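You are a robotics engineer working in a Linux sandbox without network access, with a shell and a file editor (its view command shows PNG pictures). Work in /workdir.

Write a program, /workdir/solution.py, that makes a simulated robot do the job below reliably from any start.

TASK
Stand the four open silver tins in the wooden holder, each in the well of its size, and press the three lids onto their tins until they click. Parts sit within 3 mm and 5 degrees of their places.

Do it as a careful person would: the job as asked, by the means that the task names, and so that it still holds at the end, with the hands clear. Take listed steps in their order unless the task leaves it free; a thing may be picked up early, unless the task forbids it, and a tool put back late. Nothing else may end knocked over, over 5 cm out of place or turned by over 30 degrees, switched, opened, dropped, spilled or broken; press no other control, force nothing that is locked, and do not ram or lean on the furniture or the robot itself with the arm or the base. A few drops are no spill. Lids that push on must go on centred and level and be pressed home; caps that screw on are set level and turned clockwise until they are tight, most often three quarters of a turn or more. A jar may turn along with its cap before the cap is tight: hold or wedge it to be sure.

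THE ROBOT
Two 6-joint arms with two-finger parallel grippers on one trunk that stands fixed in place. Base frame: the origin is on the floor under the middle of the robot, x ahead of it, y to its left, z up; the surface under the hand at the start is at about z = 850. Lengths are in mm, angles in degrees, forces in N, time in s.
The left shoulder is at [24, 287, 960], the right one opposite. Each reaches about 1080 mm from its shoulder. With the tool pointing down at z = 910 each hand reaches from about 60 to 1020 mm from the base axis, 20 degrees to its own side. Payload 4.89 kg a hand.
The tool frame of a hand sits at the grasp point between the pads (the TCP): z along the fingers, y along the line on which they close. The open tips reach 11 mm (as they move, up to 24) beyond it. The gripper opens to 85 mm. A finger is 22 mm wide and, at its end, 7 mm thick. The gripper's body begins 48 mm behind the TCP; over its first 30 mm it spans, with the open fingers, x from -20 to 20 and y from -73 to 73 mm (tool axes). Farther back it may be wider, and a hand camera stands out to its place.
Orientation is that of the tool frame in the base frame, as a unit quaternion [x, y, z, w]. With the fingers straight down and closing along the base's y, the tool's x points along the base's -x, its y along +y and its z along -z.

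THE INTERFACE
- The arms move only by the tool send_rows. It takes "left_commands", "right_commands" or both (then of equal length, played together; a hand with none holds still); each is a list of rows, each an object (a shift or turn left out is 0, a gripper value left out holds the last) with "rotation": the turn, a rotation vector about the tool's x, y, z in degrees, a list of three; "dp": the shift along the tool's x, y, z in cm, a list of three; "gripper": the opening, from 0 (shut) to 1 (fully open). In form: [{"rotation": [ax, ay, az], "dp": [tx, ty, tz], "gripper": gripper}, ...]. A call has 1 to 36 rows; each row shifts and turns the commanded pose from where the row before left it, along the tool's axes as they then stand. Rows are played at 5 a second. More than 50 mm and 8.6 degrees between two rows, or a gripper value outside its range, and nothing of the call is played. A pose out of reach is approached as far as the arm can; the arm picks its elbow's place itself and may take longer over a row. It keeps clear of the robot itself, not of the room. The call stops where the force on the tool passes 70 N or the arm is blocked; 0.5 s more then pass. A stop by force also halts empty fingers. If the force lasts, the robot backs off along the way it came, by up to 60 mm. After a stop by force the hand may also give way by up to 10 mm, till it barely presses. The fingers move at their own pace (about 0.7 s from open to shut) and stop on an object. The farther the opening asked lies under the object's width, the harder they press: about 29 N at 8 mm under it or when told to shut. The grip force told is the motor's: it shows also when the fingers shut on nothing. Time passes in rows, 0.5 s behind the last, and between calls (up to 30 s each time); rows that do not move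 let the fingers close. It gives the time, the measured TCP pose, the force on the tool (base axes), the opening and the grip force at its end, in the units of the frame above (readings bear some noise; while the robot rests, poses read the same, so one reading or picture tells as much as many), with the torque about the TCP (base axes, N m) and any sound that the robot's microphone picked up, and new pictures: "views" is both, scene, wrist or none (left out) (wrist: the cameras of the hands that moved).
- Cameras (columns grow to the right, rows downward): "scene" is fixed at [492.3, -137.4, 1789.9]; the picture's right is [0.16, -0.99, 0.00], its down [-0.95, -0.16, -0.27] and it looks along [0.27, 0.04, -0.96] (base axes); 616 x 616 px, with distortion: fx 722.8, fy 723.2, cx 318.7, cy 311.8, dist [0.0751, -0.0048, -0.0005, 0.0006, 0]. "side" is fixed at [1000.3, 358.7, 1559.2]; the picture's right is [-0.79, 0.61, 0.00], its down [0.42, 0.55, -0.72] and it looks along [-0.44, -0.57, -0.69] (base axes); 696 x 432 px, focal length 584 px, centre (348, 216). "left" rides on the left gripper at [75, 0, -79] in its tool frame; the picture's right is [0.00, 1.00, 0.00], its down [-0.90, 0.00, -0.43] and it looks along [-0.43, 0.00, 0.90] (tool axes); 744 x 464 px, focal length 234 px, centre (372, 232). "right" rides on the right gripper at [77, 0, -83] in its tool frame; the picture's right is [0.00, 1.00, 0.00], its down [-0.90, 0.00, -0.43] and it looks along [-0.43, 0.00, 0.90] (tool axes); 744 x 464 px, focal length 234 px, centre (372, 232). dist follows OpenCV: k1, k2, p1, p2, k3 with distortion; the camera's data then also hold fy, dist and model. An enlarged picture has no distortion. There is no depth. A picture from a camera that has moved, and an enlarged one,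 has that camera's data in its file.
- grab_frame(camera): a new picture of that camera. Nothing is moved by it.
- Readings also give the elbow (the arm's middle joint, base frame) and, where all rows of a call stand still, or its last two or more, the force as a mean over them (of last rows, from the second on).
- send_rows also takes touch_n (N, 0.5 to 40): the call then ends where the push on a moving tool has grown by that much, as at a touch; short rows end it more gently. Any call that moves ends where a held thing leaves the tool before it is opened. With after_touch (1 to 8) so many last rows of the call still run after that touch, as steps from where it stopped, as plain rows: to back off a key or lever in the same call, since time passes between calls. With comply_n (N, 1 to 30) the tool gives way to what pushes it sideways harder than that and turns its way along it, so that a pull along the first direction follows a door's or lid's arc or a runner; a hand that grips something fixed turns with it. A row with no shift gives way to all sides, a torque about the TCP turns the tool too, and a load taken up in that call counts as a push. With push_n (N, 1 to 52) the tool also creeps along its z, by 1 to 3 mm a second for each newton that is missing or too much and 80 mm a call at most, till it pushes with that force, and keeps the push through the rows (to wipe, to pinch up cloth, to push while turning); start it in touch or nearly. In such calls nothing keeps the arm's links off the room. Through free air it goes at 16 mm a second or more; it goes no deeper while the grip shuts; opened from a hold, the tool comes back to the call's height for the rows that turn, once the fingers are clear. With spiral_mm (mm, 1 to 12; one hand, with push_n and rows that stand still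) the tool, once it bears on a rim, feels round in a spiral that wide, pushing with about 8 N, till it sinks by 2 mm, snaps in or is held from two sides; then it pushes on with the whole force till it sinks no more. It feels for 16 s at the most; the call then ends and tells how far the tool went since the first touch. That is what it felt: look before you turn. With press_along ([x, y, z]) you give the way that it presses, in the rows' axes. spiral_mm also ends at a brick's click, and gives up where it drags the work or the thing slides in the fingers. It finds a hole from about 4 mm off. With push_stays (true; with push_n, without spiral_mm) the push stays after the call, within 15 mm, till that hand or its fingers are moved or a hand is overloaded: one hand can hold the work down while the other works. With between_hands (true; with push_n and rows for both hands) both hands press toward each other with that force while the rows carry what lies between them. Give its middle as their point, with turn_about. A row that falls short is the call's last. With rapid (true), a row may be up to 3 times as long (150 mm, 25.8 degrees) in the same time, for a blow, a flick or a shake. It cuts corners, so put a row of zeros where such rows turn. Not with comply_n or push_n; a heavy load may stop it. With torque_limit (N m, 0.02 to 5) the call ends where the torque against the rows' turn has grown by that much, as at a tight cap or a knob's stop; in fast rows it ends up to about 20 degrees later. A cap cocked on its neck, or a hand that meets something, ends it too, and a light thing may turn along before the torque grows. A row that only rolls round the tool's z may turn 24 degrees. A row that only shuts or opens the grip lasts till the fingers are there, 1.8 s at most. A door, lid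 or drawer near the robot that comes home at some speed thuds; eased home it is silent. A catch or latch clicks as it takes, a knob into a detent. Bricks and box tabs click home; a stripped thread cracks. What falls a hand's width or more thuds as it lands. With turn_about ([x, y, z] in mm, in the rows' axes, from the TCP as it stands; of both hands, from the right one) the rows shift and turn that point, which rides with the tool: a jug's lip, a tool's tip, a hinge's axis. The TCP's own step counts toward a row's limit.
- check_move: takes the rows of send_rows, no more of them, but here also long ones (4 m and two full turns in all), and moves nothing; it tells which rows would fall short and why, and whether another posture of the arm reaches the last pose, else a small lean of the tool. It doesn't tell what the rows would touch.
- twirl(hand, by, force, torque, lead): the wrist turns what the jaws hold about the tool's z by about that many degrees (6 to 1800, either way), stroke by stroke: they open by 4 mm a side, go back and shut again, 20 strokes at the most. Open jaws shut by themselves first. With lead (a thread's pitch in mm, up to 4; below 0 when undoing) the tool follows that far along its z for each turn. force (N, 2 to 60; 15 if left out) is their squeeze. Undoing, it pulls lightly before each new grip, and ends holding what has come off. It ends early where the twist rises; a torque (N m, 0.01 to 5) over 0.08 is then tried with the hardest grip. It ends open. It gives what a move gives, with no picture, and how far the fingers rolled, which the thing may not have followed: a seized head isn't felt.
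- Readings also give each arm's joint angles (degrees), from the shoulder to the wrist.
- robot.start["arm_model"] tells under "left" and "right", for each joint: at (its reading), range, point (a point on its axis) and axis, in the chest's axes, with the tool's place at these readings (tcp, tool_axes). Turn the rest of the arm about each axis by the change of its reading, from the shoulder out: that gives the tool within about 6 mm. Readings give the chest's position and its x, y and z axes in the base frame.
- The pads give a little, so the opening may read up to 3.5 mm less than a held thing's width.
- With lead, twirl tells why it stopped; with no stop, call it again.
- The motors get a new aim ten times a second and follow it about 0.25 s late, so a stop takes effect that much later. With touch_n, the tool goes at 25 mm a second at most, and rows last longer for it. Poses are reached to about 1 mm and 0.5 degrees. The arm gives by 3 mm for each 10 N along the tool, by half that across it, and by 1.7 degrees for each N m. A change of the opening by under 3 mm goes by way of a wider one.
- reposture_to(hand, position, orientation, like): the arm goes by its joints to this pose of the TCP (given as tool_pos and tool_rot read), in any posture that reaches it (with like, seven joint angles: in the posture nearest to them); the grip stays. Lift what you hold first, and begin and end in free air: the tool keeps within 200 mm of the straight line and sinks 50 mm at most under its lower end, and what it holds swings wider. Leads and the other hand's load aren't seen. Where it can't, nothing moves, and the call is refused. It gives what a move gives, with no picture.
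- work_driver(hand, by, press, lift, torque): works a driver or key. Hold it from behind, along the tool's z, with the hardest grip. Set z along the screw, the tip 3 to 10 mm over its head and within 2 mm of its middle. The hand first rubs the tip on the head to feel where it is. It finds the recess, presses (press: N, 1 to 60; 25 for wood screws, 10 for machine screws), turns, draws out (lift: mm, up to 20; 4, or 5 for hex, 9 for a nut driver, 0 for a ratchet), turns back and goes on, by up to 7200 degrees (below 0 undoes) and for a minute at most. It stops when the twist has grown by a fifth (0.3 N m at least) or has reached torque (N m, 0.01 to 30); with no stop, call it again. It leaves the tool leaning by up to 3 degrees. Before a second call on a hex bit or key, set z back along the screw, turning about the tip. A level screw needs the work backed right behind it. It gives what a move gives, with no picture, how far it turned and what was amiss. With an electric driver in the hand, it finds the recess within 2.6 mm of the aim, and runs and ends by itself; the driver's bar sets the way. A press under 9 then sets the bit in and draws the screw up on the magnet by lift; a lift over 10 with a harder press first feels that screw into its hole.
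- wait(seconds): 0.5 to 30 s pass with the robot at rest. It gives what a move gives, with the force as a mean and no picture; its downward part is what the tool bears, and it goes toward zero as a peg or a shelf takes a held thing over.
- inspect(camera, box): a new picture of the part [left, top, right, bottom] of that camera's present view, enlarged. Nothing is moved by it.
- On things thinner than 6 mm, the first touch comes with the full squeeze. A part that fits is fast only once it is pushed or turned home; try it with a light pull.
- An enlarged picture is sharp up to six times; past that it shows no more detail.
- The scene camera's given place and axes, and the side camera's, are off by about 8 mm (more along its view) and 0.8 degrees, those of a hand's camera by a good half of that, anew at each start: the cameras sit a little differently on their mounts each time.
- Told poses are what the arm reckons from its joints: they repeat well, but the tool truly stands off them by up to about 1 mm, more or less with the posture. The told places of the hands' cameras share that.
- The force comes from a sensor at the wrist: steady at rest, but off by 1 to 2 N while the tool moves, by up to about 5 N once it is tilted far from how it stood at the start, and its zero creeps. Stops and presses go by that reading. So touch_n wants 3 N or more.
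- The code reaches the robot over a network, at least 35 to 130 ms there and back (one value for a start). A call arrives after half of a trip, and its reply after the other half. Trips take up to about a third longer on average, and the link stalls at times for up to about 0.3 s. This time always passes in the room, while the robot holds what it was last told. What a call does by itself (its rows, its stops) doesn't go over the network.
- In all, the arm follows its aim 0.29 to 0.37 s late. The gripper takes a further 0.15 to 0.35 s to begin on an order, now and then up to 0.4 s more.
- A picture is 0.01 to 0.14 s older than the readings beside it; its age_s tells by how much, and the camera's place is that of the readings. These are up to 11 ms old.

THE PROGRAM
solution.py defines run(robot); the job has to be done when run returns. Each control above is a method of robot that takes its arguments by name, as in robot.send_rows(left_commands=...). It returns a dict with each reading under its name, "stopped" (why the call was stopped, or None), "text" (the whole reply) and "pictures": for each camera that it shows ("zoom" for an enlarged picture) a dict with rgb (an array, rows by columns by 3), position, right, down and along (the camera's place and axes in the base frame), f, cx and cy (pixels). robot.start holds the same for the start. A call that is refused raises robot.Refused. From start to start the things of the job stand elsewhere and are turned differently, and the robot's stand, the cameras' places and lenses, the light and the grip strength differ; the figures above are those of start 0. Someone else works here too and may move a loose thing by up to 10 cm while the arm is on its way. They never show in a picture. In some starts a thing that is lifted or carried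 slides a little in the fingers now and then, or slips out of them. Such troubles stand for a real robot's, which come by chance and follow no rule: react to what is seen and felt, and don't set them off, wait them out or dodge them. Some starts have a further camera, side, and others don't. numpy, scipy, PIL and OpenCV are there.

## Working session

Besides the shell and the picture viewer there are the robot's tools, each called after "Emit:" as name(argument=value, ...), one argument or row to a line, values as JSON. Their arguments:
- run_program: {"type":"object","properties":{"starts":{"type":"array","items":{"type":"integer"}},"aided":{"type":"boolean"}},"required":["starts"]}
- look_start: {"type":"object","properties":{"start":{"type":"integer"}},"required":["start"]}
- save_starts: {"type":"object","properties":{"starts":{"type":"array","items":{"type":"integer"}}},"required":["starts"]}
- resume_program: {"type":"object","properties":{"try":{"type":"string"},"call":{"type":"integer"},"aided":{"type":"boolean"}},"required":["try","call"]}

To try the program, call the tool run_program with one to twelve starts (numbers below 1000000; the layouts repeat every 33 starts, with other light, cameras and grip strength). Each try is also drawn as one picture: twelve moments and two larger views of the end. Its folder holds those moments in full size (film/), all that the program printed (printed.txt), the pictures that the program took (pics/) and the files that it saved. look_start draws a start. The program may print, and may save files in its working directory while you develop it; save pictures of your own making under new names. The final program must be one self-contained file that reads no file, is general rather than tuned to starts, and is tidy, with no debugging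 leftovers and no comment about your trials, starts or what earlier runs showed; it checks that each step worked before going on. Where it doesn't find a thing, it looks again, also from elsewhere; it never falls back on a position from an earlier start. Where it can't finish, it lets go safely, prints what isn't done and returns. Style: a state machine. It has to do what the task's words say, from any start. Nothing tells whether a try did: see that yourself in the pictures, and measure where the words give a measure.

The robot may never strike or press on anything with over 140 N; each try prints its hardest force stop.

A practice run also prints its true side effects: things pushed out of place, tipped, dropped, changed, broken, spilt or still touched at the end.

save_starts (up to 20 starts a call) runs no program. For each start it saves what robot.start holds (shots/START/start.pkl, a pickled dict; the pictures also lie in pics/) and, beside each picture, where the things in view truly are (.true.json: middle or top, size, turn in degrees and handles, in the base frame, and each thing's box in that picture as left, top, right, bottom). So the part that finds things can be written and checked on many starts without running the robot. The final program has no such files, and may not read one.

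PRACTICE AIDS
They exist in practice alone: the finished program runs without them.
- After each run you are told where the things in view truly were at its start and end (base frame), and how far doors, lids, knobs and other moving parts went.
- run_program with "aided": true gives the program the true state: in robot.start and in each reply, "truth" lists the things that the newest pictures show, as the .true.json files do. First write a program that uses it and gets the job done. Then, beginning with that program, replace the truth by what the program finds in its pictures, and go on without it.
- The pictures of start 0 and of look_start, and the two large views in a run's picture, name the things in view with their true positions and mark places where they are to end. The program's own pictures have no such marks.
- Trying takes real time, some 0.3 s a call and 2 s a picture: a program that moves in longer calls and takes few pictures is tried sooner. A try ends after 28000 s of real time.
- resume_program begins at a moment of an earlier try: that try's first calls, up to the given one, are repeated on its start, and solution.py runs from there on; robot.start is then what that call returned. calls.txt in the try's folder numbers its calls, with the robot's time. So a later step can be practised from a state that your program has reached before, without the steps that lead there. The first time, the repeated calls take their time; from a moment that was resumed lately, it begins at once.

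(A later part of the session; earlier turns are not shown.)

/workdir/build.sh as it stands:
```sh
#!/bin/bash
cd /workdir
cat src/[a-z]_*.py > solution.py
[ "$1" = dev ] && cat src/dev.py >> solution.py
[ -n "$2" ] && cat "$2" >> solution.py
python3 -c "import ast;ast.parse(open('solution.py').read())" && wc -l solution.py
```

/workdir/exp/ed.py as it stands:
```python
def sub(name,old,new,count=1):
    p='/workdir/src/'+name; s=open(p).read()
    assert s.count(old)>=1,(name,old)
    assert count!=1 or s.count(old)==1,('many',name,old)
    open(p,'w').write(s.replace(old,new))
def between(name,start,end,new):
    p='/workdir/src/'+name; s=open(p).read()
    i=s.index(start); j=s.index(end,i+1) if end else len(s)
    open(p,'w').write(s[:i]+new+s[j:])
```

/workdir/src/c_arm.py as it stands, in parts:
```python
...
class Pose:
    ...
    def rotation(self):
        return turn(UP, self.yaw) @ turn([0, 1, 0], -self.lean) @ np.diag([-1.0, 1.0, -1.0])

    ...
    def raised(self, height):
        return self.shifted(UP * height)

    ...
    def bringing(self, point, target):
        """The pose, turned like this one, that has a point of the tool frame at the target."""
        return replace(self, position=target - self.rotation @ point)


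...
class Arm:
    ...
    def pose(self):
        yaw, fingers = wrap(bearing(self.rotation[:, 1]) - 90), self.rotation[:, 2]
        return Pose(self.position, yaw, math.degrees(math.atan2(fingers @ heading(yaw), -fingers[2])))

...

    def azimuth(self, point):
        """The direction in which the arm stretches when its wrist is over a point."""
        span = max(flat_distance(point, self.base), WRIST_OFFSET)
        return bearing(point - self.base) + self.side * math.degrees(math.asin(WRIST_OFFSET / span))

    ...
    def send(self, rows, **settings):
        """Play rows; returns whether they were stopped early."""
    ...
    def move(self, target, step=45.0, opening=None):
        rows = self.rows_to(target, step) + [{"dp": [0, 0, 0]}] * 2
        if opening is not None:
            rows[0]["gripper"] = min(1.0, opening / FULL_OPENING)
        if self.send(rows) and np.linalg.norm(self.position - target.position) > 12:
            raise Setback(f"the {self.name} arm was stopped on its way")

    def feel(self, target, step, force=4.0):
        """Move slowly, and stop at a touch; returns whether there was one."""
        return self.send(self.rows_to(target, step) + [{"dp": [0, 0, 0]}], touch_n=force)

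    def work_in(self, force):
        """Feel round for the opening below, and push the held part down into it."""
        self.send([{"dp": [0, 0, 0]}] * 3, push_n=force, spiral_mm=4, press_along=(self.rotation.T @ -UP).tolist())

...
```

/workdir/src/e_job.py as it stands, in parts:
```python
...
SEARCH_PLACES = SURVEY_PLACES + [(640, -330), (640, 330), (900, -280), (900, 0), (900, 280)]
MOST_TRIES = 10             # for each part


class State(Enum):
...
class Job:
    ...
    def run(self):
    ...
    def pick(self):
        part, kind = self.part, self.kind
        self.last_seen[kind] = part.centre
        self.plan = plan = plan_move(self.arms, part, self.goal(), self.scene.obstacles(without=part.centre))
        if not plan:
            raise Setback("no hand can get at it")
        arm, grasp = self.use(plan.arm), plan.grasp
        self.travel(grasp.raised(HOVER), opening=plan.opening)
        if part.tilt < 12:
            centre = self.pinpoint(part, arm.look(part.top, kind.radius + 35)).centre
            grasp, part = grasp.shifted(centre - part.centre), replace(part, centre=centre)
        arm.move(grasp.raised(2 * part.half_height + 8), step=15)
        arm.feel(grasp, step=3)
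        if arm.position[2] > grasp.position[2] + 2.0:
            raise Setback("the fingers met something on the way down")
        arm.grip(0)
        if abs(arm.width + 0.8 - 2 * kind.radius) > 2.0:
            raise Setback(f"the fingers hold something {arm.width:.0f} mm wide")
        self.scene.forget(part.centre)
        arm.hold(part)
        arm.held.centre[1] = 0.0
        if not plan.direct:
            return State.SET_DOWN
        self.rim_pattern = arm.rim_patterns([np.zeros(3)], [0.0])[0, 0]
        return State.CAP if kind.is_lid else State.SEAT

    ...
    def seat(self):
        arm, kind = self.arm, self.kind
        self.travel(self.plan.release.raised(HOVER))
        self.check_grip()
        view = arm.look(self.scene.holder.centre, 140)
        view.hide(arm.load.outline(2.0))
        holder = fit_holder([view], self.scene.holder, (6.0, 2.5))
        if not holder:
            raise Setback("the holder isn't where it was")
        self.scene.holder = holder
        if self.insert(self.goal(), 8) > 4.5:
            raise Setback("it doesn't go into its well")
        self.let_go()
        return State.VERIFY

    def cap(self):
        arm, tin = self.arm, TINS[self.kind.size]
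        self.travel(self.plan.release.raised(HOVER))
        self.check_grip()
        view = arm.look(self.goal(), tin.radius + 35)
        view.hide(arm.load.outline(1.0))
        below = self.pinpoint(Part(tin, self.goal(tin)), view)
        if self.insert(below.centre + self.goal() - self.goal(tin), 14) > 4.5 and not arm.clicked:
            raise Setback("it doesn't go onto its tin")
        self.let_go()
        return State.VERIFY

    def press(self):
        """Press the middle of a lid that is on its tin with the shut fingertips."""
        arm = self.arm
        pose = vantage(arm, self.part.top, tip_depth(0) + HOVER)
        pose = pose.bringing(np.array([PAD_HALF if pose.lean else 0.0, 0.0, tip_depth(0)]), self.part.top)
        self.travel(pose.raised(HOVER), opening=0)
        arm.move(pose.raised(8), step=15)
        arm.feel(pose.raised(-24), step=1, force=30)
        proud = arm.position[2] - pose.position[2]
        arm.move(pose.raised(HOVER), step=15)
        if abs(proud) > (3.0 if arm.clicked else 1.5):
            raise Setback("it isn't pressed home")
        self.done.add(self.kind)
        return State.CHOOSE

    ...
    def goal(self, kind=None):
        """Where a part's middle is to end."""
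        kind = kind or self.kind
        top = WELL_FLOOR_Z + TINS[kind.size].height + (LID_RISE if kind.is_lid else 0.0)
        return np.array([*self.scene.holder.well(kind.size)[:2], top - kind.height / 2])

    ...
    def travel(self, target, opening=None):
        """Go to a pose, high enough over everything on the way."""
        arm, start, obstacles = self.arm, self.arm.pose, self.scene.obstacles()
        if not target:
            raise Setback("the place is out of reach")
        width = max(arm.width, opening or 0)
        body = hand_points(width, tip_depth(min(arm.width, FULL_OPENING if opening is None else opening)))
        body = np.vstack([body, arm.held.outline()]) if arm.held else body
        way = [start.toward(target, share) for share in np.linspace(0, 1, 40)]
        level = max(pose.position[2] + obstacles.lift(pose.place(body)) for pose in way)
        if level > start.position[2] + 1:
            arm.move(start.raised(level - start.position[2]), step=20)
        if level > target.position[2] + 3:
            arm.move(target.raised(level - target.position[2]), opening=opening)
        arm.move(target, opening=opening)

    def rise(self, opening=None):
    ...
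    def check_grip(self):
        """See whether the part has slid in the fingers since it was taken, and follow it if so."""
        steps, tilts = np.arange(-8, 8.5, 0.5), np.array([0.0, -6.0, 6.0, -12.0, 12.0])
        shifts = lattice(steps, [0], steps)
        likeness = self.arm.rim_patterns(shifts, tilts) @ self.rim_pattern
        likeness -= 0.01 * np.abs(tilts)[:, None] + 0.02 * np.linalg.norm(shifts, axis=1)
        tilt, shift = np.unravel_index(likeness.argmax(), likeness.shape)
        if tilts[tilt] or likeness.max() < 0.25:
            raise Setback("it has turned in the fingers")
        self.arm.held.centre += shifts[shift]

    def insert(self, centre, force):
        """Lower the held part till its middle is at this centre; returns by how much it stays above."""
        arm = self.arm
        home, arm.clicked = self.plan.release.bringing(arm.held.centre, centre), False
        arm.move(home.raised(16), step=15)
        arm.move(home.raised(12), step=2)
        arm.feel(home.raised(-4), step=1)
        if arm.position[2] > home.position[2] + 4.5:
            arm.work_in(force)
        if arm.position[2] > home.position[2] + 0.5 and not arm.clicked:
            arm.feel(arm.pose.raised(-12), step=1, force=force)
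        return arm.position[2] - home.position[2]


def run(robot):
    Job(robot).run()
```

```bash
cd /workdir && cat > exp/sh.sh <<'E'
#!/bin/bash
# compact log
grep -v '^   look\|== choose\|== locate' runs/$1/dev.txt | sed "s/np.float64//g; s/array//g; s/stopped in row/stop/; s/ (right hand)//; s/ (left hand)//; s/the force on the tool change.*\[\]/touch/; s/  */ /g; s/'//g" | awk '{ if ($1=="scene") print substr($0,1,'${2:-0}'); else print substr($0,1,200)}' | grep -v '^$'
E
chmod +x exp/sh.sh; exp/sh.sh 009_start9 | sed -n 1,170p
```

```text
== calibrate None t=0.0 n=0
 cal right [ 4.6 4.4 -5.4] [0.82, 0.28, 0.52] -0.38
 cal left [-0.5 -0.2 2.4] [-0.16, 0.03, 0.01] -0.28
== survey None t=9.3 n=6
 holder (([873.8, 45.1, 872. ]), (-90.54))
 holder (([875.5, 43.9, 872. ]), (-0.12))
== pick large tin t=37.7 n=24
 plan [ 899.6 -246.3 874. ] tilt 0 brg 0 (right, ([ 901.8, -246.3, 895.4]), 0, 16, ([913.5, 8.5, 896.9]), 20, 16, True, 8.6)
 disc (([0.8, 0.1, 0. ]), r 26.15/26.60 sh 0.92, ([ 900.4, -246.2, 886. ]))
 call 28 right {touch_n: 4.0} [903.1, -246.4, 895.0] F [0.0, 0.0, 1.0] w 63.1 []
 call 29 right {} [903.1, -246.4, 895.1] F [0.0, -0.1, 0.9] w 53.2 []
== seat large tin t=47.2 n=30
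 grip zero 0.71 [(0.0, 0.73, [0.0, 0.5]), (-6.0, 0.48, [0.0, -5.0]), (6.0, 0.41, [0.0, 5.5])]
 holder (([873.1, 45.7, 872. ]), (-0.83))
 call 37 right {touch_n: 4.0} [911.3, 9.7, 904.1] F [0.4, 0.1, -0.2] w 53.2 stop 10: touch
 call 38 right {push_n: 8, spiral_mm: 4} [911.7, 8.4, 895.4] F [4.8, -6.2, 9.1] w 52.8 [[0.6, -1.1, -1.4]]
 call 39 right {} [911.8, 8.5, 895.4] F [0.1, 0.4, 0.4] w 62.0 []
== verify large tin t=80.0 n=40
 disc (([ 0.8, -1.4, 0. ]), r 26.44/26.60 sh 0.99, ([909.4, 7.7, 887.5]))
 holder None
== pick medium tin t=85.4 n=46
 plan [ 840.4 -157.6 871.5] tilt 0 brg 0 (right, ([ 840.4, -157.6, 887.1]), 10, 0, ([560. , 0. , 875.1]), 30, 0, False, 25.0)
 disc (([0.9, 0.2, 0. ]), r 19.62/20.00 sh 0.99, ([ 841.3, -157.4, 881. ]))
 call 50 right {touch_n: 4.0} [841.6, -157.6, 887.7] F [0.4, -0.2, 0.5] w 50.4 []
 call 51 right {} [841.6, -157.6, 887.8] F [0.4, -0.4, 0.4] w 39.6 []
== set_down medium tin t=94.6 n=51
 call 56 right {touch_n: 4.0} [560.4, 0.2, 875.7] F [0.0, 0.1, 1.1] w 39.6 stop 10: touch
 call 57 right {} [560.5, 0.1, 875.7] F [-0.3, 0.0, 0.1] w 49.1 []
== pick medium tin t=112.8 n=63
 plan [559.3 -0.6 859.5] tilt 0 brg 0 (left, ([560.7, -1.4, 884.8]), -30, 10, ([910.7, 79.9, 898.3]), -50, 10, True, 3.9)
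 disc (([0.9, 1.4, 0. ]), r 19.67/20.00 sh 0.97, ([560.2, 0.8, 869. ]))
 call 69 left {touch_n: 4.0} [561.8, -0.2, 885.2] F [-0.6, -1.0, 0.1] w 50.4 []
 call 70 left {} [561.8, -0.2, 885.2] F [-0.4, -1.2, -0.1] w 40.0 []
== seat medium tin t=128.6 n=71
 grip zero 0.69 [(0.0, 0.69, [0.0, 0.0]), (-6.0, 0.48, [3.0, -2.0]), (6.0, 0.5, [-5.5, 4.5])]
 holder (([879.5, 48.6, 872. ]), (-7.66))
 call 78 left {touch_n: 4.0} [920.9, 78.2, 898.6] F [-0.2, -1.1, 0.3] w 39.6 stop 18: touch
 call 79 left {} [920.9, 78.3, 898.6] F [-0.7, -1.1, -0.3] w 49.1 []
== verify medium tin t=145.1 n=80
 disc (([-0.7, -0.2, 0. ]), r 19.79/20.00 sh 1.00, ([919.3, 79.2, 882.5]))
== pick small tin t=157.2 n=87
 plan [ 928.4 -137.8 872.5] tilt 0 brg 0 (right, ([ 929. , -137.7, 897.3]), 10, 8, ([839.5, 17.9, 898.8]), 20, 8, True, 2.2)
 disc (([0.9, 0.3, 0. ]), r 16.00/16.40 sh 0.97, ([ 929.4, -137.5, 883. ]))
 call 91 right {touch_n: 4.0} [930.0, -137.3, 897.2] F [0.2, -0.5, 0.3] w 43.5 []
 call 92 right {} [930.0, -137.3, 897.3] F [0.2, -0.5, 0.4] w 32.8 []
== seat small tin t=167.5 n=93
 grip zero 0.84 [(0.0, 0.84, [0.0, 0.0]), (-6.0, 0.52, [-7.0, 8.0]), (6.0, 0.56, [1.0, 1.5])]
 holder (([879.6, 47.2, 872. ]), (-7.88))
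 call 100 right {touch_n: 4.0} [839.3, 16.7, 898.8] F [0.1, -0.3, 1.5] w 32.8 stop 16: touch
 call 101 right {} [839.3, 16.7, 898.8] F [-0.2, -0.3, 0.5] w 42.0 []
== verify small tin t=182.6 n=102
 disc (([-0.3, 0.1, 0. ]), r 16.26/16.40 sh 0.97, ([838.7, 16.6, 884.5]))
== study tiny tin t=193.2 n=108
 study [ 723.9 -259.7 865.9] (tiny tin, ([ 725.7, -259.6, 861.8]), 91, -180, 0.11)
== pick tiny tin t=203.2 n=114
 plan [ 725.7 -259.6 861.8] tilt 91 brg -180 (right, ([ 710.6, -259.6, 876.7]), 0, 40, ([572.9, 7.5, 876. ]), 30, -50, False, 31.9)
 call 118 right {touch_n: 4.0} [710.7, -260.6, 876.4] F [0.3, 0.7, 1.3] w 42.8 []
 call 119 right {} [710.7, -260.7, 876.4] F [-0.2, 0.8, 1.5] w 26.5 []
== set_down tiny tin t=215.4 n=119
 call 124 right {touch_n: 4.0} [572.9, 8.1, 876.7] F [0.8, -0.2, 0.7] w 26.0 stop 9: touch
 call 125 right {} [572.9, 8.1, 876.7] F [0.8, 0.1, 0.1] w 35.1 []
== pick tiny tin t=236.0 n=131
 plan [561. 1. 860.5] tilt 0 brg 0 (left, ([561. , 1. , 884.6]), -30, 0, ([848.9, 87.8, 898.1]), -10, 0, True, 0.1)
 disc (([1.3, 0.9, 0. ]), r 12.81/13.10 sh 0.97, ([562.3, 1.8, 871. ]))
 call 137 left {touch_n: 4.0} [562.8, 1.5, 884.4] F [0.0, 0.7, 0.4] w 36.4 []
 call 138 left {} [562.8, 1.5, 884.5] F [0.0, 0.8, 0.6] w 26.5 []
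== seat tiny tin t=251.2 n=139
 call 140 left {} [562.5, 1.5, 934.5] F [0.1, 0.3, 0.3] w 0.0 stop 5: the held thing left the tool; []
seat (tiny tin): it slipped out of the fingers
== recover tiny tin t=253.5 n=140
 call 141 left {} [562.5, 1.5, 934.5] F [0.1, 0.0, 0.2] w 20.0 []
== pick tiny tin t=264.5 n=150
 plan [561.3 2.1 860.5] tilt 0 brg 0 (left, ([561.3, 2.1, 884.6]), -30, 0, ([848.9, 87.8, 898.1]), -10, 0, True, 0.1)
 disc (([ 0.2, -0.2, 0. ]), r 12.83/13.10 sh 0.97, ([561.6, 1.9, 871. ]))
 call 154 left {touch_n: 4.0} [561.5, 1.8, 884.7] F [0.0, 0.3, -0.1] w 37.2 []
 call 155 left {} [561.5, 1.8, 884.7] F [0.0, 0.1, 0.3] w 26.0 []
== seat tiny tin t=273.9 n=156
 grip zero 0.55 [(0.0, 0.55, [0.0, 0.0]), (-6.0, 0.42, [-2.5, 2.5]), (6.0, 0.41, [3.5, -3.5])]
 holder (([880.4, 47.4, 872. ]), (-7.87))
 call 163 left {touch_n: 4.0} [849.8, 87.6, 905.5] F [0.0, 0.6, 0.1] w 26.0 stop 8: touch
 call 164 left {push_n: 8, spiral_mm: 4} [849.0, 86.7, 896.2] F [4.8, -4.6, 6.1] w 26.0 [[-0.6, -1.2, -2.1]]
 call 165 left {} [849.0, 86.6, 896.2] F [0.3, -0.3, -0.3] w 35.1 []
== verify tiny tin t=307.0 n=166
 disc (([-0.9, -1.5, 0. ]), r 12.97/13.10 sh 0.97, ([848.7, 86.5, 884.5]))
== pick large lid t=312.8 n=172
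 plan [726. 104. 855.] tilt 0 brg 0 (left, ([727. , 101.4, 874.4]), -70, 16, ([913.7, 5.8, 902.9]), -20, 16, True, 14.3)
 disc (([0.9, 0.5, 0. ]), r 27.21/27.40 sh 1.00, ([726.9, 104.5, 860. ]))
 call 176 left {touch_n: 4.0} [727.7, 101.6, 874.7] F [-0.8, -1.0, 0.4] w 66.8 []
 call 177 left {} [727.7, 101.7, 874.7] F [-0.7, -1.1, 0.6] w 56.0 []
== cap large lid t=322.9 n=178
 grip zero 0.79 [(0.0, 0.79, [0.0, 0.0]), (-6.0, 0.47, [-5.5, 8.0]), (6.0, 0.52, [0.0, 5.0])]
 disc (([-2.1, -2.1, 0. ]), r 26.53/26.60 sh 0.98, ([909. , 4.7, 887.5]))
 call 183 left {} [911.3, 3.8, 919.7] F [-0.6, -2.2, 0.0] w 19.2 stop 4: the held thing left the tool; []
cap (large lid): it slipped out of the fingers
== recover large lid t=330.1 n=183
 call 184 left {} [911.3, 3.8, 919.8] F [-0.6, -2.0, -0.3] w 27.6 []
 holder (([879.9, 45.7, 872. ]), (-9.21))
 holder (([880. , 45.8, 872. ]), (-9.29))
== verify large lid t=341.4 n=193
 disc (([-0. , -2.2, 0. ]), r 27.50/27.40 sh 0.99, ([909.7, 2.3, 888.5]))
== press large lid t=343.6 n=195
 call 198 left {touch_n: 30} [915.0, 1.5, 914.3] F [0.1, -1.8, 3.9] w 0.0 snap stop 30: touch
== pick small lid t=359.3 n=203
 plan [758.3 8.2 855. ] tilt 0 brg 0 (left, ([760.6, 7.3, 875.8]), -20, 4, ([840.6, 14.4, 901.3]), -40, 4, True, 6.4)
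 disc (([0.5, 0.1, 0. ]), r 17.00/17.20 sh 0.97, ([758.7, 8.3, 860. ]))
 call 207 left {touch_n: 4.0} [761.3, 6.8, 876.1] F [-0.2, -0.5, -0.1] w 46.8 []
 call 208 left {} [761.4, 6.8, 876.3] F [-0.4, -0.3, 2.1] w 35.6 []
== cap small lid t=367.6 n=209
 grip zero 0.08 [(0.0, 0.67, [0.0, 2.5]), (-6.0, 0.54, [-4.0, 7.5]), (6.0, 0.47, [0.5, 4.5])]
 disc (([ 0.1, -1.4, 0. ]), r 16.37/16.40 sh 0.95, ([838.7, 14.7, 884.5]))
 call 217 left {touch_n: 4.0} [841.4, 12.7, 906.0] F [-0.1, -1.0, 1.9] w 35.1 stop 14: touch
 call 218 left {touch_n: 14} [841.7, 12.8, 901.3] F [-1.0, -0.1, 13.5] w 35.6 snap []
 call 219 left {} [841.7, 13.0, 901.8] F [-0.1, -0.3, 0.4] w 44.8 []
== verify small lid t=387.9 n=220
 disc (([ 0.6, -1.6, 0. ]), r 17.09/17.20 sh 0.97, ([839.3, 14.5, 885.5]))
== press small lid t=389.7 n=222
 call 225 left {touch_n: 30} [839.2, 14.7, 909.4] F [-0.5, -0.6, 4.3] w 0.0 stop 28: touch
== pick tiny lid t=411.4 n=231
 plan [715.5 -61.9 855. ] tilt 0 brg 0 (left, ([715.5, -61.9, 875.9]), -30, 0, ([850.3, 87.1, 901.4]), -20, 0, True, 6.0)
 disc (([0.8, 1. , 0. ]), r 13.72/13.90 sh 0.96, ([716.3, -60.9, 860. ]))
 call 237 left {touch_n: 4.0} [716.5, -61.1, 875.3] F [0.1, 0.6, 0.0] w 40.0 []
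 call 238 left {} [716.6, -61.0, 875.3] F [-0.1, -0.1, 0.1] w 29.3 []
== cap tiny lid t=427.2 n=239
 grip zero 0.64 [(0.0, 0.64, [0.0, 0.0]), (-6.0, 0.48, [-3.5, 4.0]), (6.0, 0.45, [3.0, -3.0])]
 disc (([-1.3, -0.5, 0. ]), r 12.99/13.10 sh 0.96, ([849. , 86.7, 884.5]))
 call 246 left {touch_n: 4.0} [849.9, 86.3, 902.4] F [-0.3, -0.2, 1.0] w 29.3 stop 15: touch
 call 247 left {touch_n: 14} [850.0, 86.2, 898.0] F [-1.4, 0.1, 13.8] w 29.5 snap []
 call 248 left {} [850.1, 86.2, 898.4] F [0.0, -0.6, 0.2] w 38.8 []
== verify tiny lid t=446.8 n=249
 disc (([-0.1, -1. , 0. ]), r 13.79/13.90 sh 0.97, ([850.2, 86.1, 885.5]))
== press tiny lid t=448.8 n=251
 call 254 left {touch_n: 30} [851.0, 85.6, 909.3] F [-0.9, 0.1, 3.6] w 0.0 stop 29: touch
== inspect tiny lid t=460.7 n=255
 holder (([880.1, 45.6, 872. ]), (-9.18))
== finish tiny lid t=464.0 n=259
All four tins stand in their wells, and the lids are on.
```

```bash
cd /workdir && exp/sh.sh 009_start0 | grep -A48 "study tiny" | head -60; echo; exp/sh.sh 009_start17 | grep "plan\|study\|spiral\|grip"; exp/sh.sh 009_start0 | grep "plan\|study\|spiral\|grip"
```

```text
== study tiny tin t=169.8 n=108
 study [ 714.6 -320.5 874.9] (tiny tin, ([ 721.6, -319.3, 864.5]), 35, -172, 0.03)
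== pick tiny tin t=179.3 n=114
 plan [ 721.6 -319.3 864.5] tilt 35 brg -172 (right, ([ 710.2, -320.9, 878.5]), 8, 39, ([558.9, -0.6, 878.6]), 30, 4, False, 61.5)
 call 118 right {touch_n: 4.0} [710.2, -320.5, 877.6] F [0.2, 2.3, -1.1] w 42.3 []
 call 119 right {} [710.2, -320.5, 877.6] F [0.4, 2.4, -1.0] w 25.9 []
== set_down tiny tin t=191.3 n=119
 call 124 right {touch_n: 4.0} [558.6, -1.0, 876.5] F [-0.4, 0.9, 0.0] w 25.9 stop 12: touch
 call 125 right {} [558.6, -1.0, 876.5] F [-0.6, 0.9, -0.5] w 35.3 []
== pick tiny tin t=209.4 n=131
 plan [559.9 -1.1 860.5] tilt 0 brg 0 (left, ([559.9, -1.1, 884.6]), -30, 0, ([838.6, 31.4, 898.1]), -20, 0, True, 0.0)
 disc (([0.1, 0.2, 0. ]), r 12.88/13.10 sh 1.00, ([560. , -0.9, 871. ]))
 call 137 left {touch_n: 4.0} [560.5, -0.3, 884.5] F [1.6, 0.1, -0.1] w 36.8 []
 call 138 left {} [560.6, -0.3, 884.5] F [1.2, -0.1, -0.1] w 26.2 []
== seat tiny tin t=223.9 n=139
 call 141 left {} [787.5, 25.1, 943.1] F [1.4, -0.3, -0.2] w 0.0 stop 8: the held thing left the tool; []
seat (tiny tin): it slipped out of the fingers
== recover tiny tin t=227.8 n=141
 holder (([874.8, -3.4, 872. ]), (-90.15))
== search tiny tin t=255.0 n=158
== pick tiny tin t=269.3 n=166
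 plan [614.6 5.1 860.5] tilt 0 brg 0 (left, ([614.6, 5.1, 884.6]), -30, 0, ([838.9, 32.7, 898.1]), -20, 0, True, 0.1)
 disc (([0.3, 0.2, 0. ]), r 12.90/13.10 sh 1.00, ([614.9, 5.3, 871. ]))
 call 172 left {touch_n: 4.0} [615.1, 4.0, 884.8] F [0.4, -0.7, 0.0] w 37.1 []
 call 173 left {} [615.1, 4.0, 884.8] F [0.3, -0.7, 0.0] w 25.9 []
== seat tiny tin t=284.3 n=174
 grip zero 0.61 [(0.0, 0.61, [0.0, 0.0]), (-6.0, 0.61, [-3.5, 3.5]), (6.0, 0.49, [3.0, -2.5])]
 holder (([874.7, -3.2, 872. ]), (0.08))
 call 181 left {touch_n: 4.0} [839.0, 32.4, 898.7] F [0.6, -1.1, 0.7] w 25.9 stop 15: touch
 call 182 left {} [839.0, 32.4, 898.7] F [0.5, -1.3, 0.1] w 35.3 []
== verify tiny tin t=299.2 n=183
 disc (([-0.5, -0.1, 0. ]), r 12.98/13.10 sh 0.97, ([838.1, 32.7, 884.5]))
== pick large lid t=304.7 n=189
 plan [745.4 45. 855. ] tilt 0 brg 0 (right, ([747.1, 46.4, 873.7]), 40, 12, ([912.8, -38.8, 902.2]), 10, 12, True, 11.1)
 disc (([0.8, 0.2, 0. ]), r 27.47/27.40 sh 1.00, ([746.2, 45.2, 860. ]))
 call 195 right {touch_n: 4.0} [747.8, 46.8, 873.6] F [-0.4, 1.3, -0.2] w 67.2 []
 call 196 right {} [747.7, 46.8, 873.8] F [-0.3, 1.4, -0.3] w 56.3 []
== cap large lid t=320.5 n=197
 grip zero 0.81 [(0.0, 0.81, [0.0, 0.0]), (-6.0, 0.48, [-7.0, 7.5]), (6.0, 0.54, [-8.0, 4.5])]
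 disc (([-0.6, -0.4, 0. ]), r 26.80/26.60 sh 0.98, ([910.1, -39.5, 887.5]))
 call 204 right {touch_n: 4.0} [912.6, -38.9, 904.1] F [-0.2, 1.1, 0.7] w 56.3 stop 14: touch
 call 205 right {touch_n: 14} [912.2, -38.9, 903.0] F [-0.1, 1.5, 0.6] w 56.3 snap stop 13: touch
 call 206 right {} [912.0, -39.1, 902.0] F [-0.2, 1.7, -1.4] w 65.1 []
== verify large lid t=338.6 n=207
 disc (([-0.1, -0. , 0. ]), r 27.57/27.40 sh 0.99, ([910.6, -39.2, 888.5]))
== press large lid t=339.9 n=209
 call 212 right {touch_n: 30} [917.0, -37.0, 915.0] F [0.3, 1.1, 2.2] w 0.0 stop 29: touch
== pick small lid t=355.7 n=217
 plan [742.3 -38.6 855. ] tilt 0 brg 0 (right, ([742.3, -38.6, 875.1]), 30, 0, ([838.7, -39.3, 900.6]), 40, 0, True, 6.4)

 plan [ 835.1 -115.4 874. ] tilt 0 brg 0 (left, ([ 836.8, -116.3, 895.1]), -30, 14, ([863.2, 159.3, 896.6]), -10, 14, True, 6.6)
 grip zero 0.59 [(0.0, 0.59, [0.0, 0.0]), (-6.0, 0.39, [6.5, -5.0]), (6.0, 0.3, [2.0, 2.0])]
 plan [786.5 -28.3 871.5] tilt 0 brg 0 (left, ([786.5, -28.3, 895.1]), -20, 0, ([860.9, 231. , 896.6]), -50, 0, True, 0.7)
 grip zero 0.58 [(0.0, 0.62, [-0.5, 0.5]), (-6.0, 0.28, [-1.0, 0.5]), (6.0, 0.42, [-4.0, 3.0])]
 plan [851.6 -18.3 872.5] tilt 0 brg 0 (left, ([851. , -18.1, 897.1]), -20, 6, ([788.3, 159.3, 898.6]), -10, 6, True, 1.2)
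 grip zero 0.75 [(0.0, 0.75, [0.0, 0.0]), (-6.0, 0.38, [-0.5, -2.5]), (6.0, 0.43, [2.5, -1.0])]
== study tiny tin t=152.8 n=94
 study [ 673.7 -142.3 866.9] (tiny tin, ([ 674.7, -142.8, 862.2]), 92, -170, 0.14)
 plan [ 674.7 -142.8 862.2] tilt 92 brg -170 (right, ([ 659.4, -145.5, 876.1]), 10, 40, ([572. , 6.9, 876.5]), 30, -50, False, 55.8)
 plan [560.8 -0.1 860.5] tilt 0 brg 0 (left, ([560.8, -0.1, 884.6]), -30, 0, ([789.1, 231.1, 898.1]), 0, 0, True, 0.1)
 grip zero 0.50 [(0.0, 0.54, [3.0, -4.0]), (-6.0, 0.54, [-2.0, 1.0]), (6.0, 0.41, [6.0, -6.0])]
 call 133 left {push_n: 8, spiral_mm: 4} [788.7, 230.2, 898.8] F [0.6, 0.3, 1.1] w 25.8 stop 3: it sank and bears again, or is [[-0.2, 0.0, -7.2]]
 plan [688.2 244.1 855. ] tilt 0 brg 0 (left, ([690.3, 245.9, 872.6]), 40, 4, ([863.9, 158.2, 901.1]), 0, 4, True, 6.7)
 grip zero 0.91 [(0.0, 0.91, [0.0, 0.0]), (-6.0, 0.59, [-4.0, 5.5]), (6.0, 0.62, [-6.0, 3.5])]
 plan [699.4 163.4 855. ] tilt 0 brg 0 (left, ([698.7, 163.6, 875.6]), -10, 2, ([788.4, 158.4, 901.1]), 0, 2, True, 6.7)
 grip zero 0.74 [(0.0, 0.74, [0.0, 0.0]), (-6.0, 0.51, [-2.5, 2.5]), (6.0, 0.52, [0.0, 2.5])]
 plan [686. 99.5 855. ] tilt 0 brg 0 (left, ([686. , 99.5, 875.9]), -20, 0, ([789.3, 230.4, 901.4]), -10, 0, True, 6.3)
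 grip zero 0.74 [(0.0, 0.74, [0.0, 0.0]), (-6.0, 0.54, [-3.0, 3.5]), (6.0, 0.47, [3.0, -3.5])]
 plan [ 868.9 -287.2 874. ] tilt 0 brg 0 (right, ([ 871.6, -287.2, 895. ]), 0, 12, ([913.9, -39.8, 896.5]), 20, 12, True, 4.9)
 grip zero 0.77 [(0.0, 0.77, [0.0, 0.0]), (-6.0, 0.49, [2.0, -8.0]), (6.0, 0.42, [-7.0, 4.5])]
 call 38 right {push_n: 8, spiral_mm: 4} [912.1, -38.8, 895.8] F [0.1, 0.5, 0.7] w 52.8 stop 3: it sank and bears again, or i [[0.0, -0.1, -7.4]]
 plan [ 805.5 -186. 871.5] tilt 0 brg 0 (right, ([ 805.5, -186. , 887.1]), 10, 0, ([560. , 0. , 875.1]), 30, 0, False, 25.0)
 plan [559.3 -0.2 859.5] tilt 0 brg 0 (left, ([560.8, -1. , 885. ]), -30, 12, ([911.3, 32.2, 898.5]), -40, 12, True, 5.9)
 grip zero 0.75 [(0.0, 0.75, [0.0, 0.0]), (-6.0, 0.48, [4.5, -4.0]), (6.0, 0.49, [-5.0, 4.5])]
 plan [ 908.6 -202.4 872.5] tilt 0 brg 0 (right, ([ 908.6, -202.4, 896. ]), 10, 0, ([838.1, -40.7, 897.5]), 20, 0, True, 0.1)
 grip zero 0.84 [(0.0, 0.84, [0.0, 0.0]), (-6.0, 0.44, [-5.0, 5.0]), (6.0, 0.46, [1.0, 1.5])]
== study tiny tin t=169.8 n=108
 study [ 714.6 -320.5 874.9] (tiny tin, ([ 721.6, -319.3, 864.5]), 35, -172, 0.03)
 plan [ 721.6 -319.3 864.5] tilt 35 brg -172 (right, ([ 710.2, -320.9, 878.5]), 8, 39, ([558.9, -0.6, 878.6]), 30, 4, False, 61.5)
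 plan [559.9 -1.1 860.5] tilt 0 brg 0 (left, ([559.9, -1.1, 884.6]), -30, 0, ([838.6, 31.4, 898.1]), -20, 0, True, 0.0)
 plan [614.6 5.1 860.5] tilt 0 brg 0 (left, ([614.6, 5.1, 884.6]), -30, 0, ([838.9, 32.7, 898.1]), -20, 0, True, 0.1)
 grip zero 0.61 [(0.0, 0.61, [0.0, 0.0]), (-6.0, 0.61, [-3.5, 3.5]), (6.0, 0.49, [3.0, -2.5])]
 plan [745.4 45. 855. ] tilt 0 brg 0 (right, ([747.1, 46.4, 873.7]), 40, 12, ([912.8, -38.8, 902.2]), 10, 12, True, 11.1)
 grip zero 0.81 [(0.0, 0.81, [0.0, 0.0]), (-6.0, 0.48, [-7.0, 7.5]), (6.0, 0.54, [-8.0, 4.5])]
 plan [742.3 -38.6 855. ] tilt 0 brg 0 (right, ([742.3, -38.6, 875.1]), 30, 0, ([838.7, -39.3, 900.6]), 40, 0, True, 6.4)
 grip zero 0.66 [(0.0, 0.66, [-0.5, 0.5]), (-6.0, 0.51, [-5.0, 5.5]), (6.0, 0.44, [7.0, -8.0])]
 plan [ 739.5 -104.7 855. ] tilt 0 brg 0 (left, ([ 739.5, -104.7, 875.9]), -70, 0, ([838.6, 32.7, 901.4]), 0, 0, True, 7.2)
 grip zero 0.02 [(0.0, 0.63, [-0.5, 4.5]), (-6.0, 0.46, [-3.5, 8.0]), (6.0, 0.44, [2.5, 1.5])]
```

View /workdir/runs/009_start9/film.png

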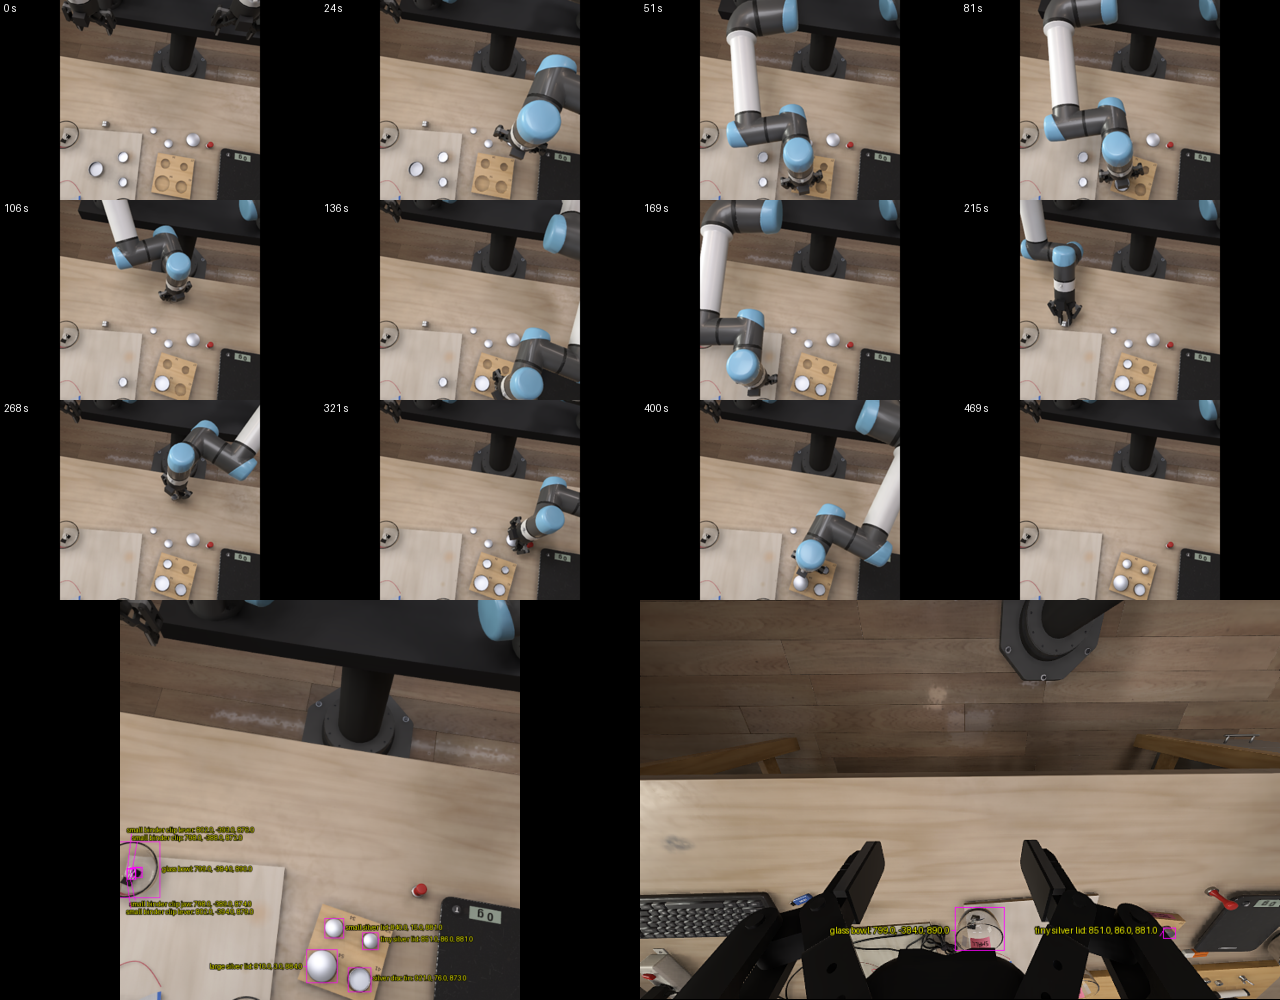

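```bash
cd /workdir && python3 - <<'E'
import sys; sys.path.insert(0,'exp')
from ed import *
between('e_job.py','    def insert','def run(robot)','''    def insert(self, centre, force):
        """Lower the held part till its middle is at this centre; returns by how much it stays above."""
        arm = self.arm
        home, arm.clicked = self.plan.release.bringing(arm.held.centre, centre), False
        arm.move(home.raised(16), step=15)
        arm.move(home.raised(12), step=2)
        arm.feel(home.raised(-4), step=1)
        if arm.above(home) > STUCK:         # a firmer push lets it slide in over the rounded edge
            arm.feel(arm.pose.raised(-12), step=1, force=9)
        if arm.above(home) > STUCK:
            arm.work_in()
        if 0.5 < arm.above(home) < STUCK or self.kind.is_lid and arm.above(home) < STUCK and not arm.clicked:
            arm.feel(arm.pose.raised(-10), step=1, force=force)
        return arm.above(home)


''')
sub('e_job.py','self.insert(self.goal(), 8) > 4.5','self.insert(self.goal(), 8) > STUCK')
sub('e_job.py','14) > 4.5 and not arm.clicked','14) > STUCK and not arm.clicked')
sub('e_job.py','''MOST_TRIES = 10             # for each part
''','''MOST_TRIES = 10             # for each part
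STUCK = 4.5                 # a part that stays this far above its place hasn't found the opening
''')
sub('e_job.py','if arm.position[2] > grasp.position[2] + 2.0:','if arm.above(grasp) > 2.0:')
sub('e_job.py','proud = arm.position[2] - pose.position[2]','proud = arm.above(pose)')
sub('e_job.py','''        likeness -= 0.01 * np.abs(tilts)[:, None] + 0.02 * np.linalg.norm(shifts, axis=1)
''','''        doubts = np.linalg.norm(shifts @ self.arm.rotation.T * [0.035, 0.035, 0.012], axis=1)     # it mostly sinks
        likeness -= doubts + 0.012 * np.abs(tilts)[:, None]
''')
sub('c_arm.py','''    def work_in(self, force):
        """Feel round for the opening below, and push the held part down into it."""
        self.send([{"dp": [0, 0, 0]}] * 3, push_n=force,''','''    def work_in(self):
        """Feel round for the opening below, and push the held part down into it."""
        self.send([{"dp": [0, 0, 0]}] * 3, push_n=8,''')
sub('c_arm.py','''    def azimuth(self''','''    def above(self, pose):
        return self.position[2] - pose.position[2]

    def azimuth(self''')
sub('e_job.py','''            arm.move(target.raised(level - target.position[2]), opening=opening)
        arm.move(target, opening=opening)
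''','''            arm.move(target.raised(level - target.position[2]), step, opening)
        arm.move(target, step, opening)
''')
sub('e_job.py','''        if level > start.position[2] + 1:
''','''        step = 30 if arm.held else 45
        if level > start.position[2] + 1:
''')
E
./build.sh dev
```

```text
1411 solution.py
```

Emit:
run_program(
  starts=[1,2,3,4,5,6,7,8,10,11,14,15],
  aided=true,
)

```text
start 1: the program ran to its end; ended at 372 s after 211 calls; force stops 0; side effects: none; picture: runs/010_start1/film.png
truly, at the start (base frame, mm): tiny silver tin middle [786.0, -108.0, 873.0], turned -91.0 degrees; small silver tin middle [927.0, -87.0, 873.0], turned -107.0 degrees; silver disc tin middle [837.0, -128.0, 871.0], turned -90.0 degrees; large silver tin middle [894.0, -248.0, 874.0], turned 97.0 degrees; tiny silver lid middle [740.0, -5.0, 855.0], turned -90.0 degrees; small silver lid middle [727.0, 43.0, 855.0], turned 5.0 degrees; large silver lid middle [754.0, 118.0, 855.0], turned -85.0 degrees; pick-up magnet middle [740.0, 220.0, 872.0], turned -90.0 degrees; kitchen scale tare button middle [764.0, 295.0, 869.0], slid to -0.0 (shut 0.0, open 2.0); glass bowl middle [799.0, -334.0, 890.0], turned -90.0 degrees; small binder clip jaw middle [798.0, -339.0, 874.0], turned to -0.0 degrees (shut 0.0, open 38.0); small binder clip middle [798.0, -338.0, 872.0], turned -109.0 degrees; small binder clip lever middle [802.0, -344.0, 879.0], turned to -0.0 degrees (shut 0.0, open 160.0); small binder clip jaw middle [819.0, -347.0, 879.0], turned to -0.0 degrees (shut 0.0, open 38.0); cell tester test button middle [790.0, 494.0, 876.0], slid to -0.0 (shut 0.0, open 5.0); kitchen scale middle [850.0, 350.0, 859.0],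 turned -90.0 degrees
truly, at the end (base frame, mm): tiny silver tin middle [840.0, 131.0, 874.0], turned -70.0 degrees; small silver tin middle [840.0, 59.0, 874.0], turned -107.0 degrees; silver disc tin middle [911.0, 131.0, 873.0], turned -120.0 degrees; large silver tin middle [912.0, 59.0, 876.0], turned 147.0 degrees; tiny silver lid middle [840.0, 131.0, 881.0], turned -60.0 degrees; small silver lid middle [840.0, 59.0, 881.0], turned 35.0 degrees; large silver lid middle [912.0, 59.0, 884.0], turned -105.0 degrees; kitchen scale tare button middle [764.0, 295.0, 869.0], slid to -0.0 (shut 0.0, open 2.0); cell tester middle [769.0, 525.0, 862.0], turned -90.0 degrees; cell tester test button middle [790.0, 494.0, 876.0], slid to -0.0 (shut 0.0, open 5.0); glass bowl middle [799.0, -334.0, 890.0], turned -90.0 degrees; pick-up magnet middle [740.0, 220.0, 872.0], turned -90.0 degrees; small binder clip jaw middle [798.0, -339.0, 874.0], turned to -0.0 degrees (shut 0.0, open 38.0); small binder clip lever middle [802.0, -344.0, 879.0], turned to -0.0 degrees (shut 0.0, open 160.0); small binder clip middle [798.0, -338.0, 872.0], turned -109.0 degrees
truly, parts that move: kitchen scale tare button slides from 0 (shut) to 2 (open) mm: -0 at the start, -0 to -0 on the way, -0 at the end; small binder clip jaw turns from 0 (shut) to 38 (open) degrees: -0 at the start, -0 to -0 on the way, -0 at the end; small binder clip lever turns from 0 (shut) to 160 (open) degrees: -0 at the start, -0 to -0 on the way, -0 at the end; small binder clip jaw turns from 0 (shut) to 38 (open) degrees: -0 at the start, -0 to -0 on the way, -0 at the end; cell tester test button slides from 0 (shut) to 5 (open) mm: -0 at the start, -0 to -0 on the way, -0 at the end; bend of the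 ribbon cable turns from -80 (shut) to 80 (open) degrees: 0 at the start, 0 to 0 on the way, 0 at the end; small binder clip lever turns from 0 (shut) to 160 (open) degrees: -0 at the start, -0 to -0 on the way, -0 at the end; small binder clip lever turns from 0 (shut) to 160 (open) degrees: -0 at the start, -0 to -0 on the way, -0 at the end
All four tins stand in their wells, and the lids are on. t 371.8

start 2: the program ran to its end; ended at 372 s after 233 calls; force stops 0; side effects: none; picture: runs/010_start2/film.png
truly, at the start (base frame, mm): tiny silver tin middle [661.0, -203.0, 873.0], turned 136.0 degrees; small silver tin middle [818.0, -132.0, 873.0], turned -140.0 degrees; silver disc tin middle [735.0, -117.0, 871.0], turned -14.0 degrees; large silver tin middle [787.0, -200.0, 874.0], turned 0.0 degrees; tiny silver lid middle [641.0, 23.0, 855.0], turned -165.0 degrees; small silver lid middle [651.0, 80.0, 855.0], turned -85.0 degrees; large silver lid middle [655.0, 148.0, 855.0], turned -98.0 degrees; glass bowl middle [680.0, -327.0, 890.0], turned -89.0 degrees; small binder clip jaw middle [679.0, -332.0, 874.0], turned to -0.0 degrees (shut 0.0, open 38.0); small binder clip lever middle [684.0, -337.0, 879.0], turned to -0.0 degrees (shut 0.0, open 160.0); small binder clip middle [679.0, -332.0, 872.0], turned -108.0 degrees; small binder clip lever middle [684.0, -337.0, 876.0], turned to -0.0 degrees (shut 0.0, open 160.0); small binder clip jaw middle [700.0, -341.0, 879.0], turned to -0.0 degrees (shut 0.0, open 38.0); pick-up magnet middle [640.0, 220.0, 872.0], turned -90.0 degrees; small binder clip middle [700.0, -341.0, 877.0], turned 78.0 degrees; kitchen scale tare button middle [664.0, 295.0, 869.0],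 slid to -0.0 (shut 0.0, open 2.0)
truly, at the end (base frame, mm): tiny silver tin middle [740.0, 131.0, 874.0], turned 154.0 degrees; small silver tin middle [739.0, 59.0, 874.0], turned -120.0 degrees; silver disc tin middle [810.0, 131.0, 873.0], turned -31.0 degrees; large silver tin middle [812.0, 59.0, 876.0], turned 9.0 degrees; tiny silver lid middle [740.0, 131.0, 881.0], turned -145.0 degrees; small silver lid middle [739.0, 59.0, 881.0], turned -124.0 degrees; large silver lid middle [812.0, 59.0, 884.0], turned -147.0 degrees; glass bowl middle [680.0, -327.0, 890.0], turned -89.0 degrees; small binder clip lever middle [684.0, -337.0, 879.0], turned to -0.0 degrees (shut 0.0, open 160.0); cell tester test button middle [690.0, 494.0, 876.0], slid to -0.0 (shut 0.0, open 5.0); small binder clip jaw middle [679.0, -332.0, 874.0], turned to -0.0 degrees (shut 0.0, open 38.0); small binder clip lever middle [684.0, -337.0, 876.0], turned to -0.0 degrees (shut 0.0, open 160.0); small binder clip middle [679.0, -332.0, 872.0], turned -108.0 degrees; cell tester middle [669.0, 525.0, 862.0], turned -90.0 degrees; kitchen scale tare button middle [664.0, 295.0, 869.0], slid to -0.0 (shut 0.0, open 2.0); small binder clip jaw middle [700.0, -341.0, 879.0], turned to -0.0 degrees (shut 0.0, open 38.0)
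truly, parts that move: small binder clip jaw turns from 0 (shut) to 38 (open) degrees: -0 at the start, -0 to -0 on the way, -0 at the end; small binder clip lever turns from 0 (shut) to 160 (open) degrees: -0 at the start, -0 to -0 on the way, -0 at the end; small binder clip lever turns from 0 (shut) to 160 (open) degrees: -0 at the start, -0 to -0 on the way, -0 at the end; small binder clip jaw turns from 0 (shut) to 38 (open) degrees: -0 at the start, -0 to -0 on the way, -0 at the end; kitchen scale tare button slides from 0 (shut) to 2 (open) mm: -0 at the start, -0 to -0 on the way, -0 at the end; small binder clip jaw turns from 0 (shut) to 38 (open) degrees: -0 at the start, -0 to -0 on the way, -0 at the end; cell tester test button slides from 0 (shut) to 5 (open) mm: -0 at the start, -0 to -0 on the way, -0 at the end; bend of the ribbon cable turns from -80 (shut) to 80 (open) degrees: 0 at the start, 0 to 0 on the way, 0 at the end
pick (medium tin): the fingers hold something 0 mm wide
seat (tiny tin): it slipped out of the fingers
All four tins stand in their wells, and the lids are on. t 372.1

start 3: the program ran to its end; ended at 334 s after 200 calls; force stops 0; side effects: none; picture: runs/010_start3/film.png
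truly, at the start (base frame, mm): tiny silver tin middle [666.0, -46.0, 873.0], turned -152.0 degrees; small silver tin middle [801.0, -57.0, 873.0], turned -94.0 degrees; silver disc tin middle [731.0, -35.0, 871.0], turned -109.0 degrees; large silver tin middle [771.0, -165.0, 874.0], turned 119.0 degrees; tiny silver lid middle [640.0, 45.0, 855.0], turned -90.0 degrees; small silver lid middle [627.0, 101.0, 855.0], turned -46.0 degrees; large silver lid middle [632.0, 204.0, 855.0], turned -97.0 degrees; kitchen scale tare button middle [664.0, 345.0, 869.0], slid to -0.0 (shut 0.0, open 2.0); pick-up magnet middle [640.0, 270.0, 872.0], turned -90.0 degrees; kitchen scale middle [750.0, 400.0, 859.0], turned -90.0 degrees; glass bowl middle [666.0, -267.0, 890.0], turned -94.0 degrees; cell tester test button middle [690.0, 544.0, 876.0], slid to -0.0 (shut 0.0, open 5.0); small binder clip lever middle [669.0, -277.0, 879.0], turned to -0.0 degrees (shut 0.0, open 160.0); small binder clip jaw middle [665.0, -272.0, 874.0], turned to -0.0 degrees (shut 0.0, open 38.0); small binder clip lever middle [669.0, -277.0, 876.0], turned to -0.0 degrees (shut 0.0, open 160.0); small binder clip middle [665.0, -272.0, 872.0], turned -113.0 degrees
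truly, at the end (base frame, mm): tiny silver tin middle [741.0, 181.0, 874.0], turned -134.0 degrees; small silver tin middle [740.0, 109.0, 874.0], turned -84.0 degrees; silver disc tin middle [811.0, 180.0, 873.0], turned -129.0 degrees; large silver tin middle [813.0, 109.0, 876.0], turned 138.0 degrees; tiny silver lid middle [741.0, 181.0, 881.0], turned -20.0 degrees; small silver lid middle [740.0, 109.0, 881.0], turned -77.0 degrees; large silver lid middle [813.0, 109.0, 884.0], turned -57.0 degrees; kitchen scale tare button middle [664.0, 345.0, 869.0], slid to -0.0 (shut 0.0, open 2.0); pick-up magnet middle [640.0, 270.0, 872.0], turned -90.0 degrees; cell tester spring contact middle [636.0, 605.0, 869.0], slid to -0.0 (shut 0.0, open 1.0); glass bowl middle [666.0, -267.0, 890.0], turned -94.0 degrees; small binder clip lever middle [669.0, -277.0, 879.0], turned to -0.0 degrees (shut 0.0, open 160.0); cell tester test button middle [690.0, 544.0, 876.0], slid to -0.0 (shut 0.0, open 5.0); small binder clip lever middle [669.0, -277.0, 876.0], turned to -0.0 degrees (shut 0.0, open 160.0); small binder clip jaw middle [665.0, -272.0, 874.0], turned to -0.0 degrees (shut 0.0, open 38.0); small binder clip middle [665.0, -272.0, 872.0], turned -113.0 degrees
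truly, parts that move: kitchen scale tare button slides from 0 (shut) to 2 (open) mm: -0 at the start, -0 to -0 on the way, -0 at the end; cell tester test button slides from 0 (shut) to 5 (open) mm: -0 at the start, -0 to -0 on the way, -0 at the end; small binder clip lever turns from 0 (shut) to 160 (open) degrees: -0 at the start, -0 to -0 on the way, -0 at the end; small binder clip jaw turns from 0 (shut) to 38 (open) degrees: -0 at the start, -0 to -0 on the way, -0 at the end; small binder clip lever turns from 0 (shut) to 160 (open) degrees: -0 at the start, -0 to -0 on the way, -0 at the end; small binder clip jaw turns from 0 (shut) to 38 (open) degrees: -0 at the start, -0 to -0 on the way, -0 at the end; small binder clip jaw turns from 0 (shut) to 38 (open) degrees: -0 at the start, -0 to -0 on the way, -0 at the end; cell tester spring contact slides from 0 (shut) to 1 (open) mm: -0 at the start, -0 to -0 on the way, -0 at the end
All four tins stand in their wells, and the lids are on. t 333.9

start 4: the program ran to its end; ended at 353 s after 211 calls; force stops 0; side effects: none; picture: runs/010_start4/film.png
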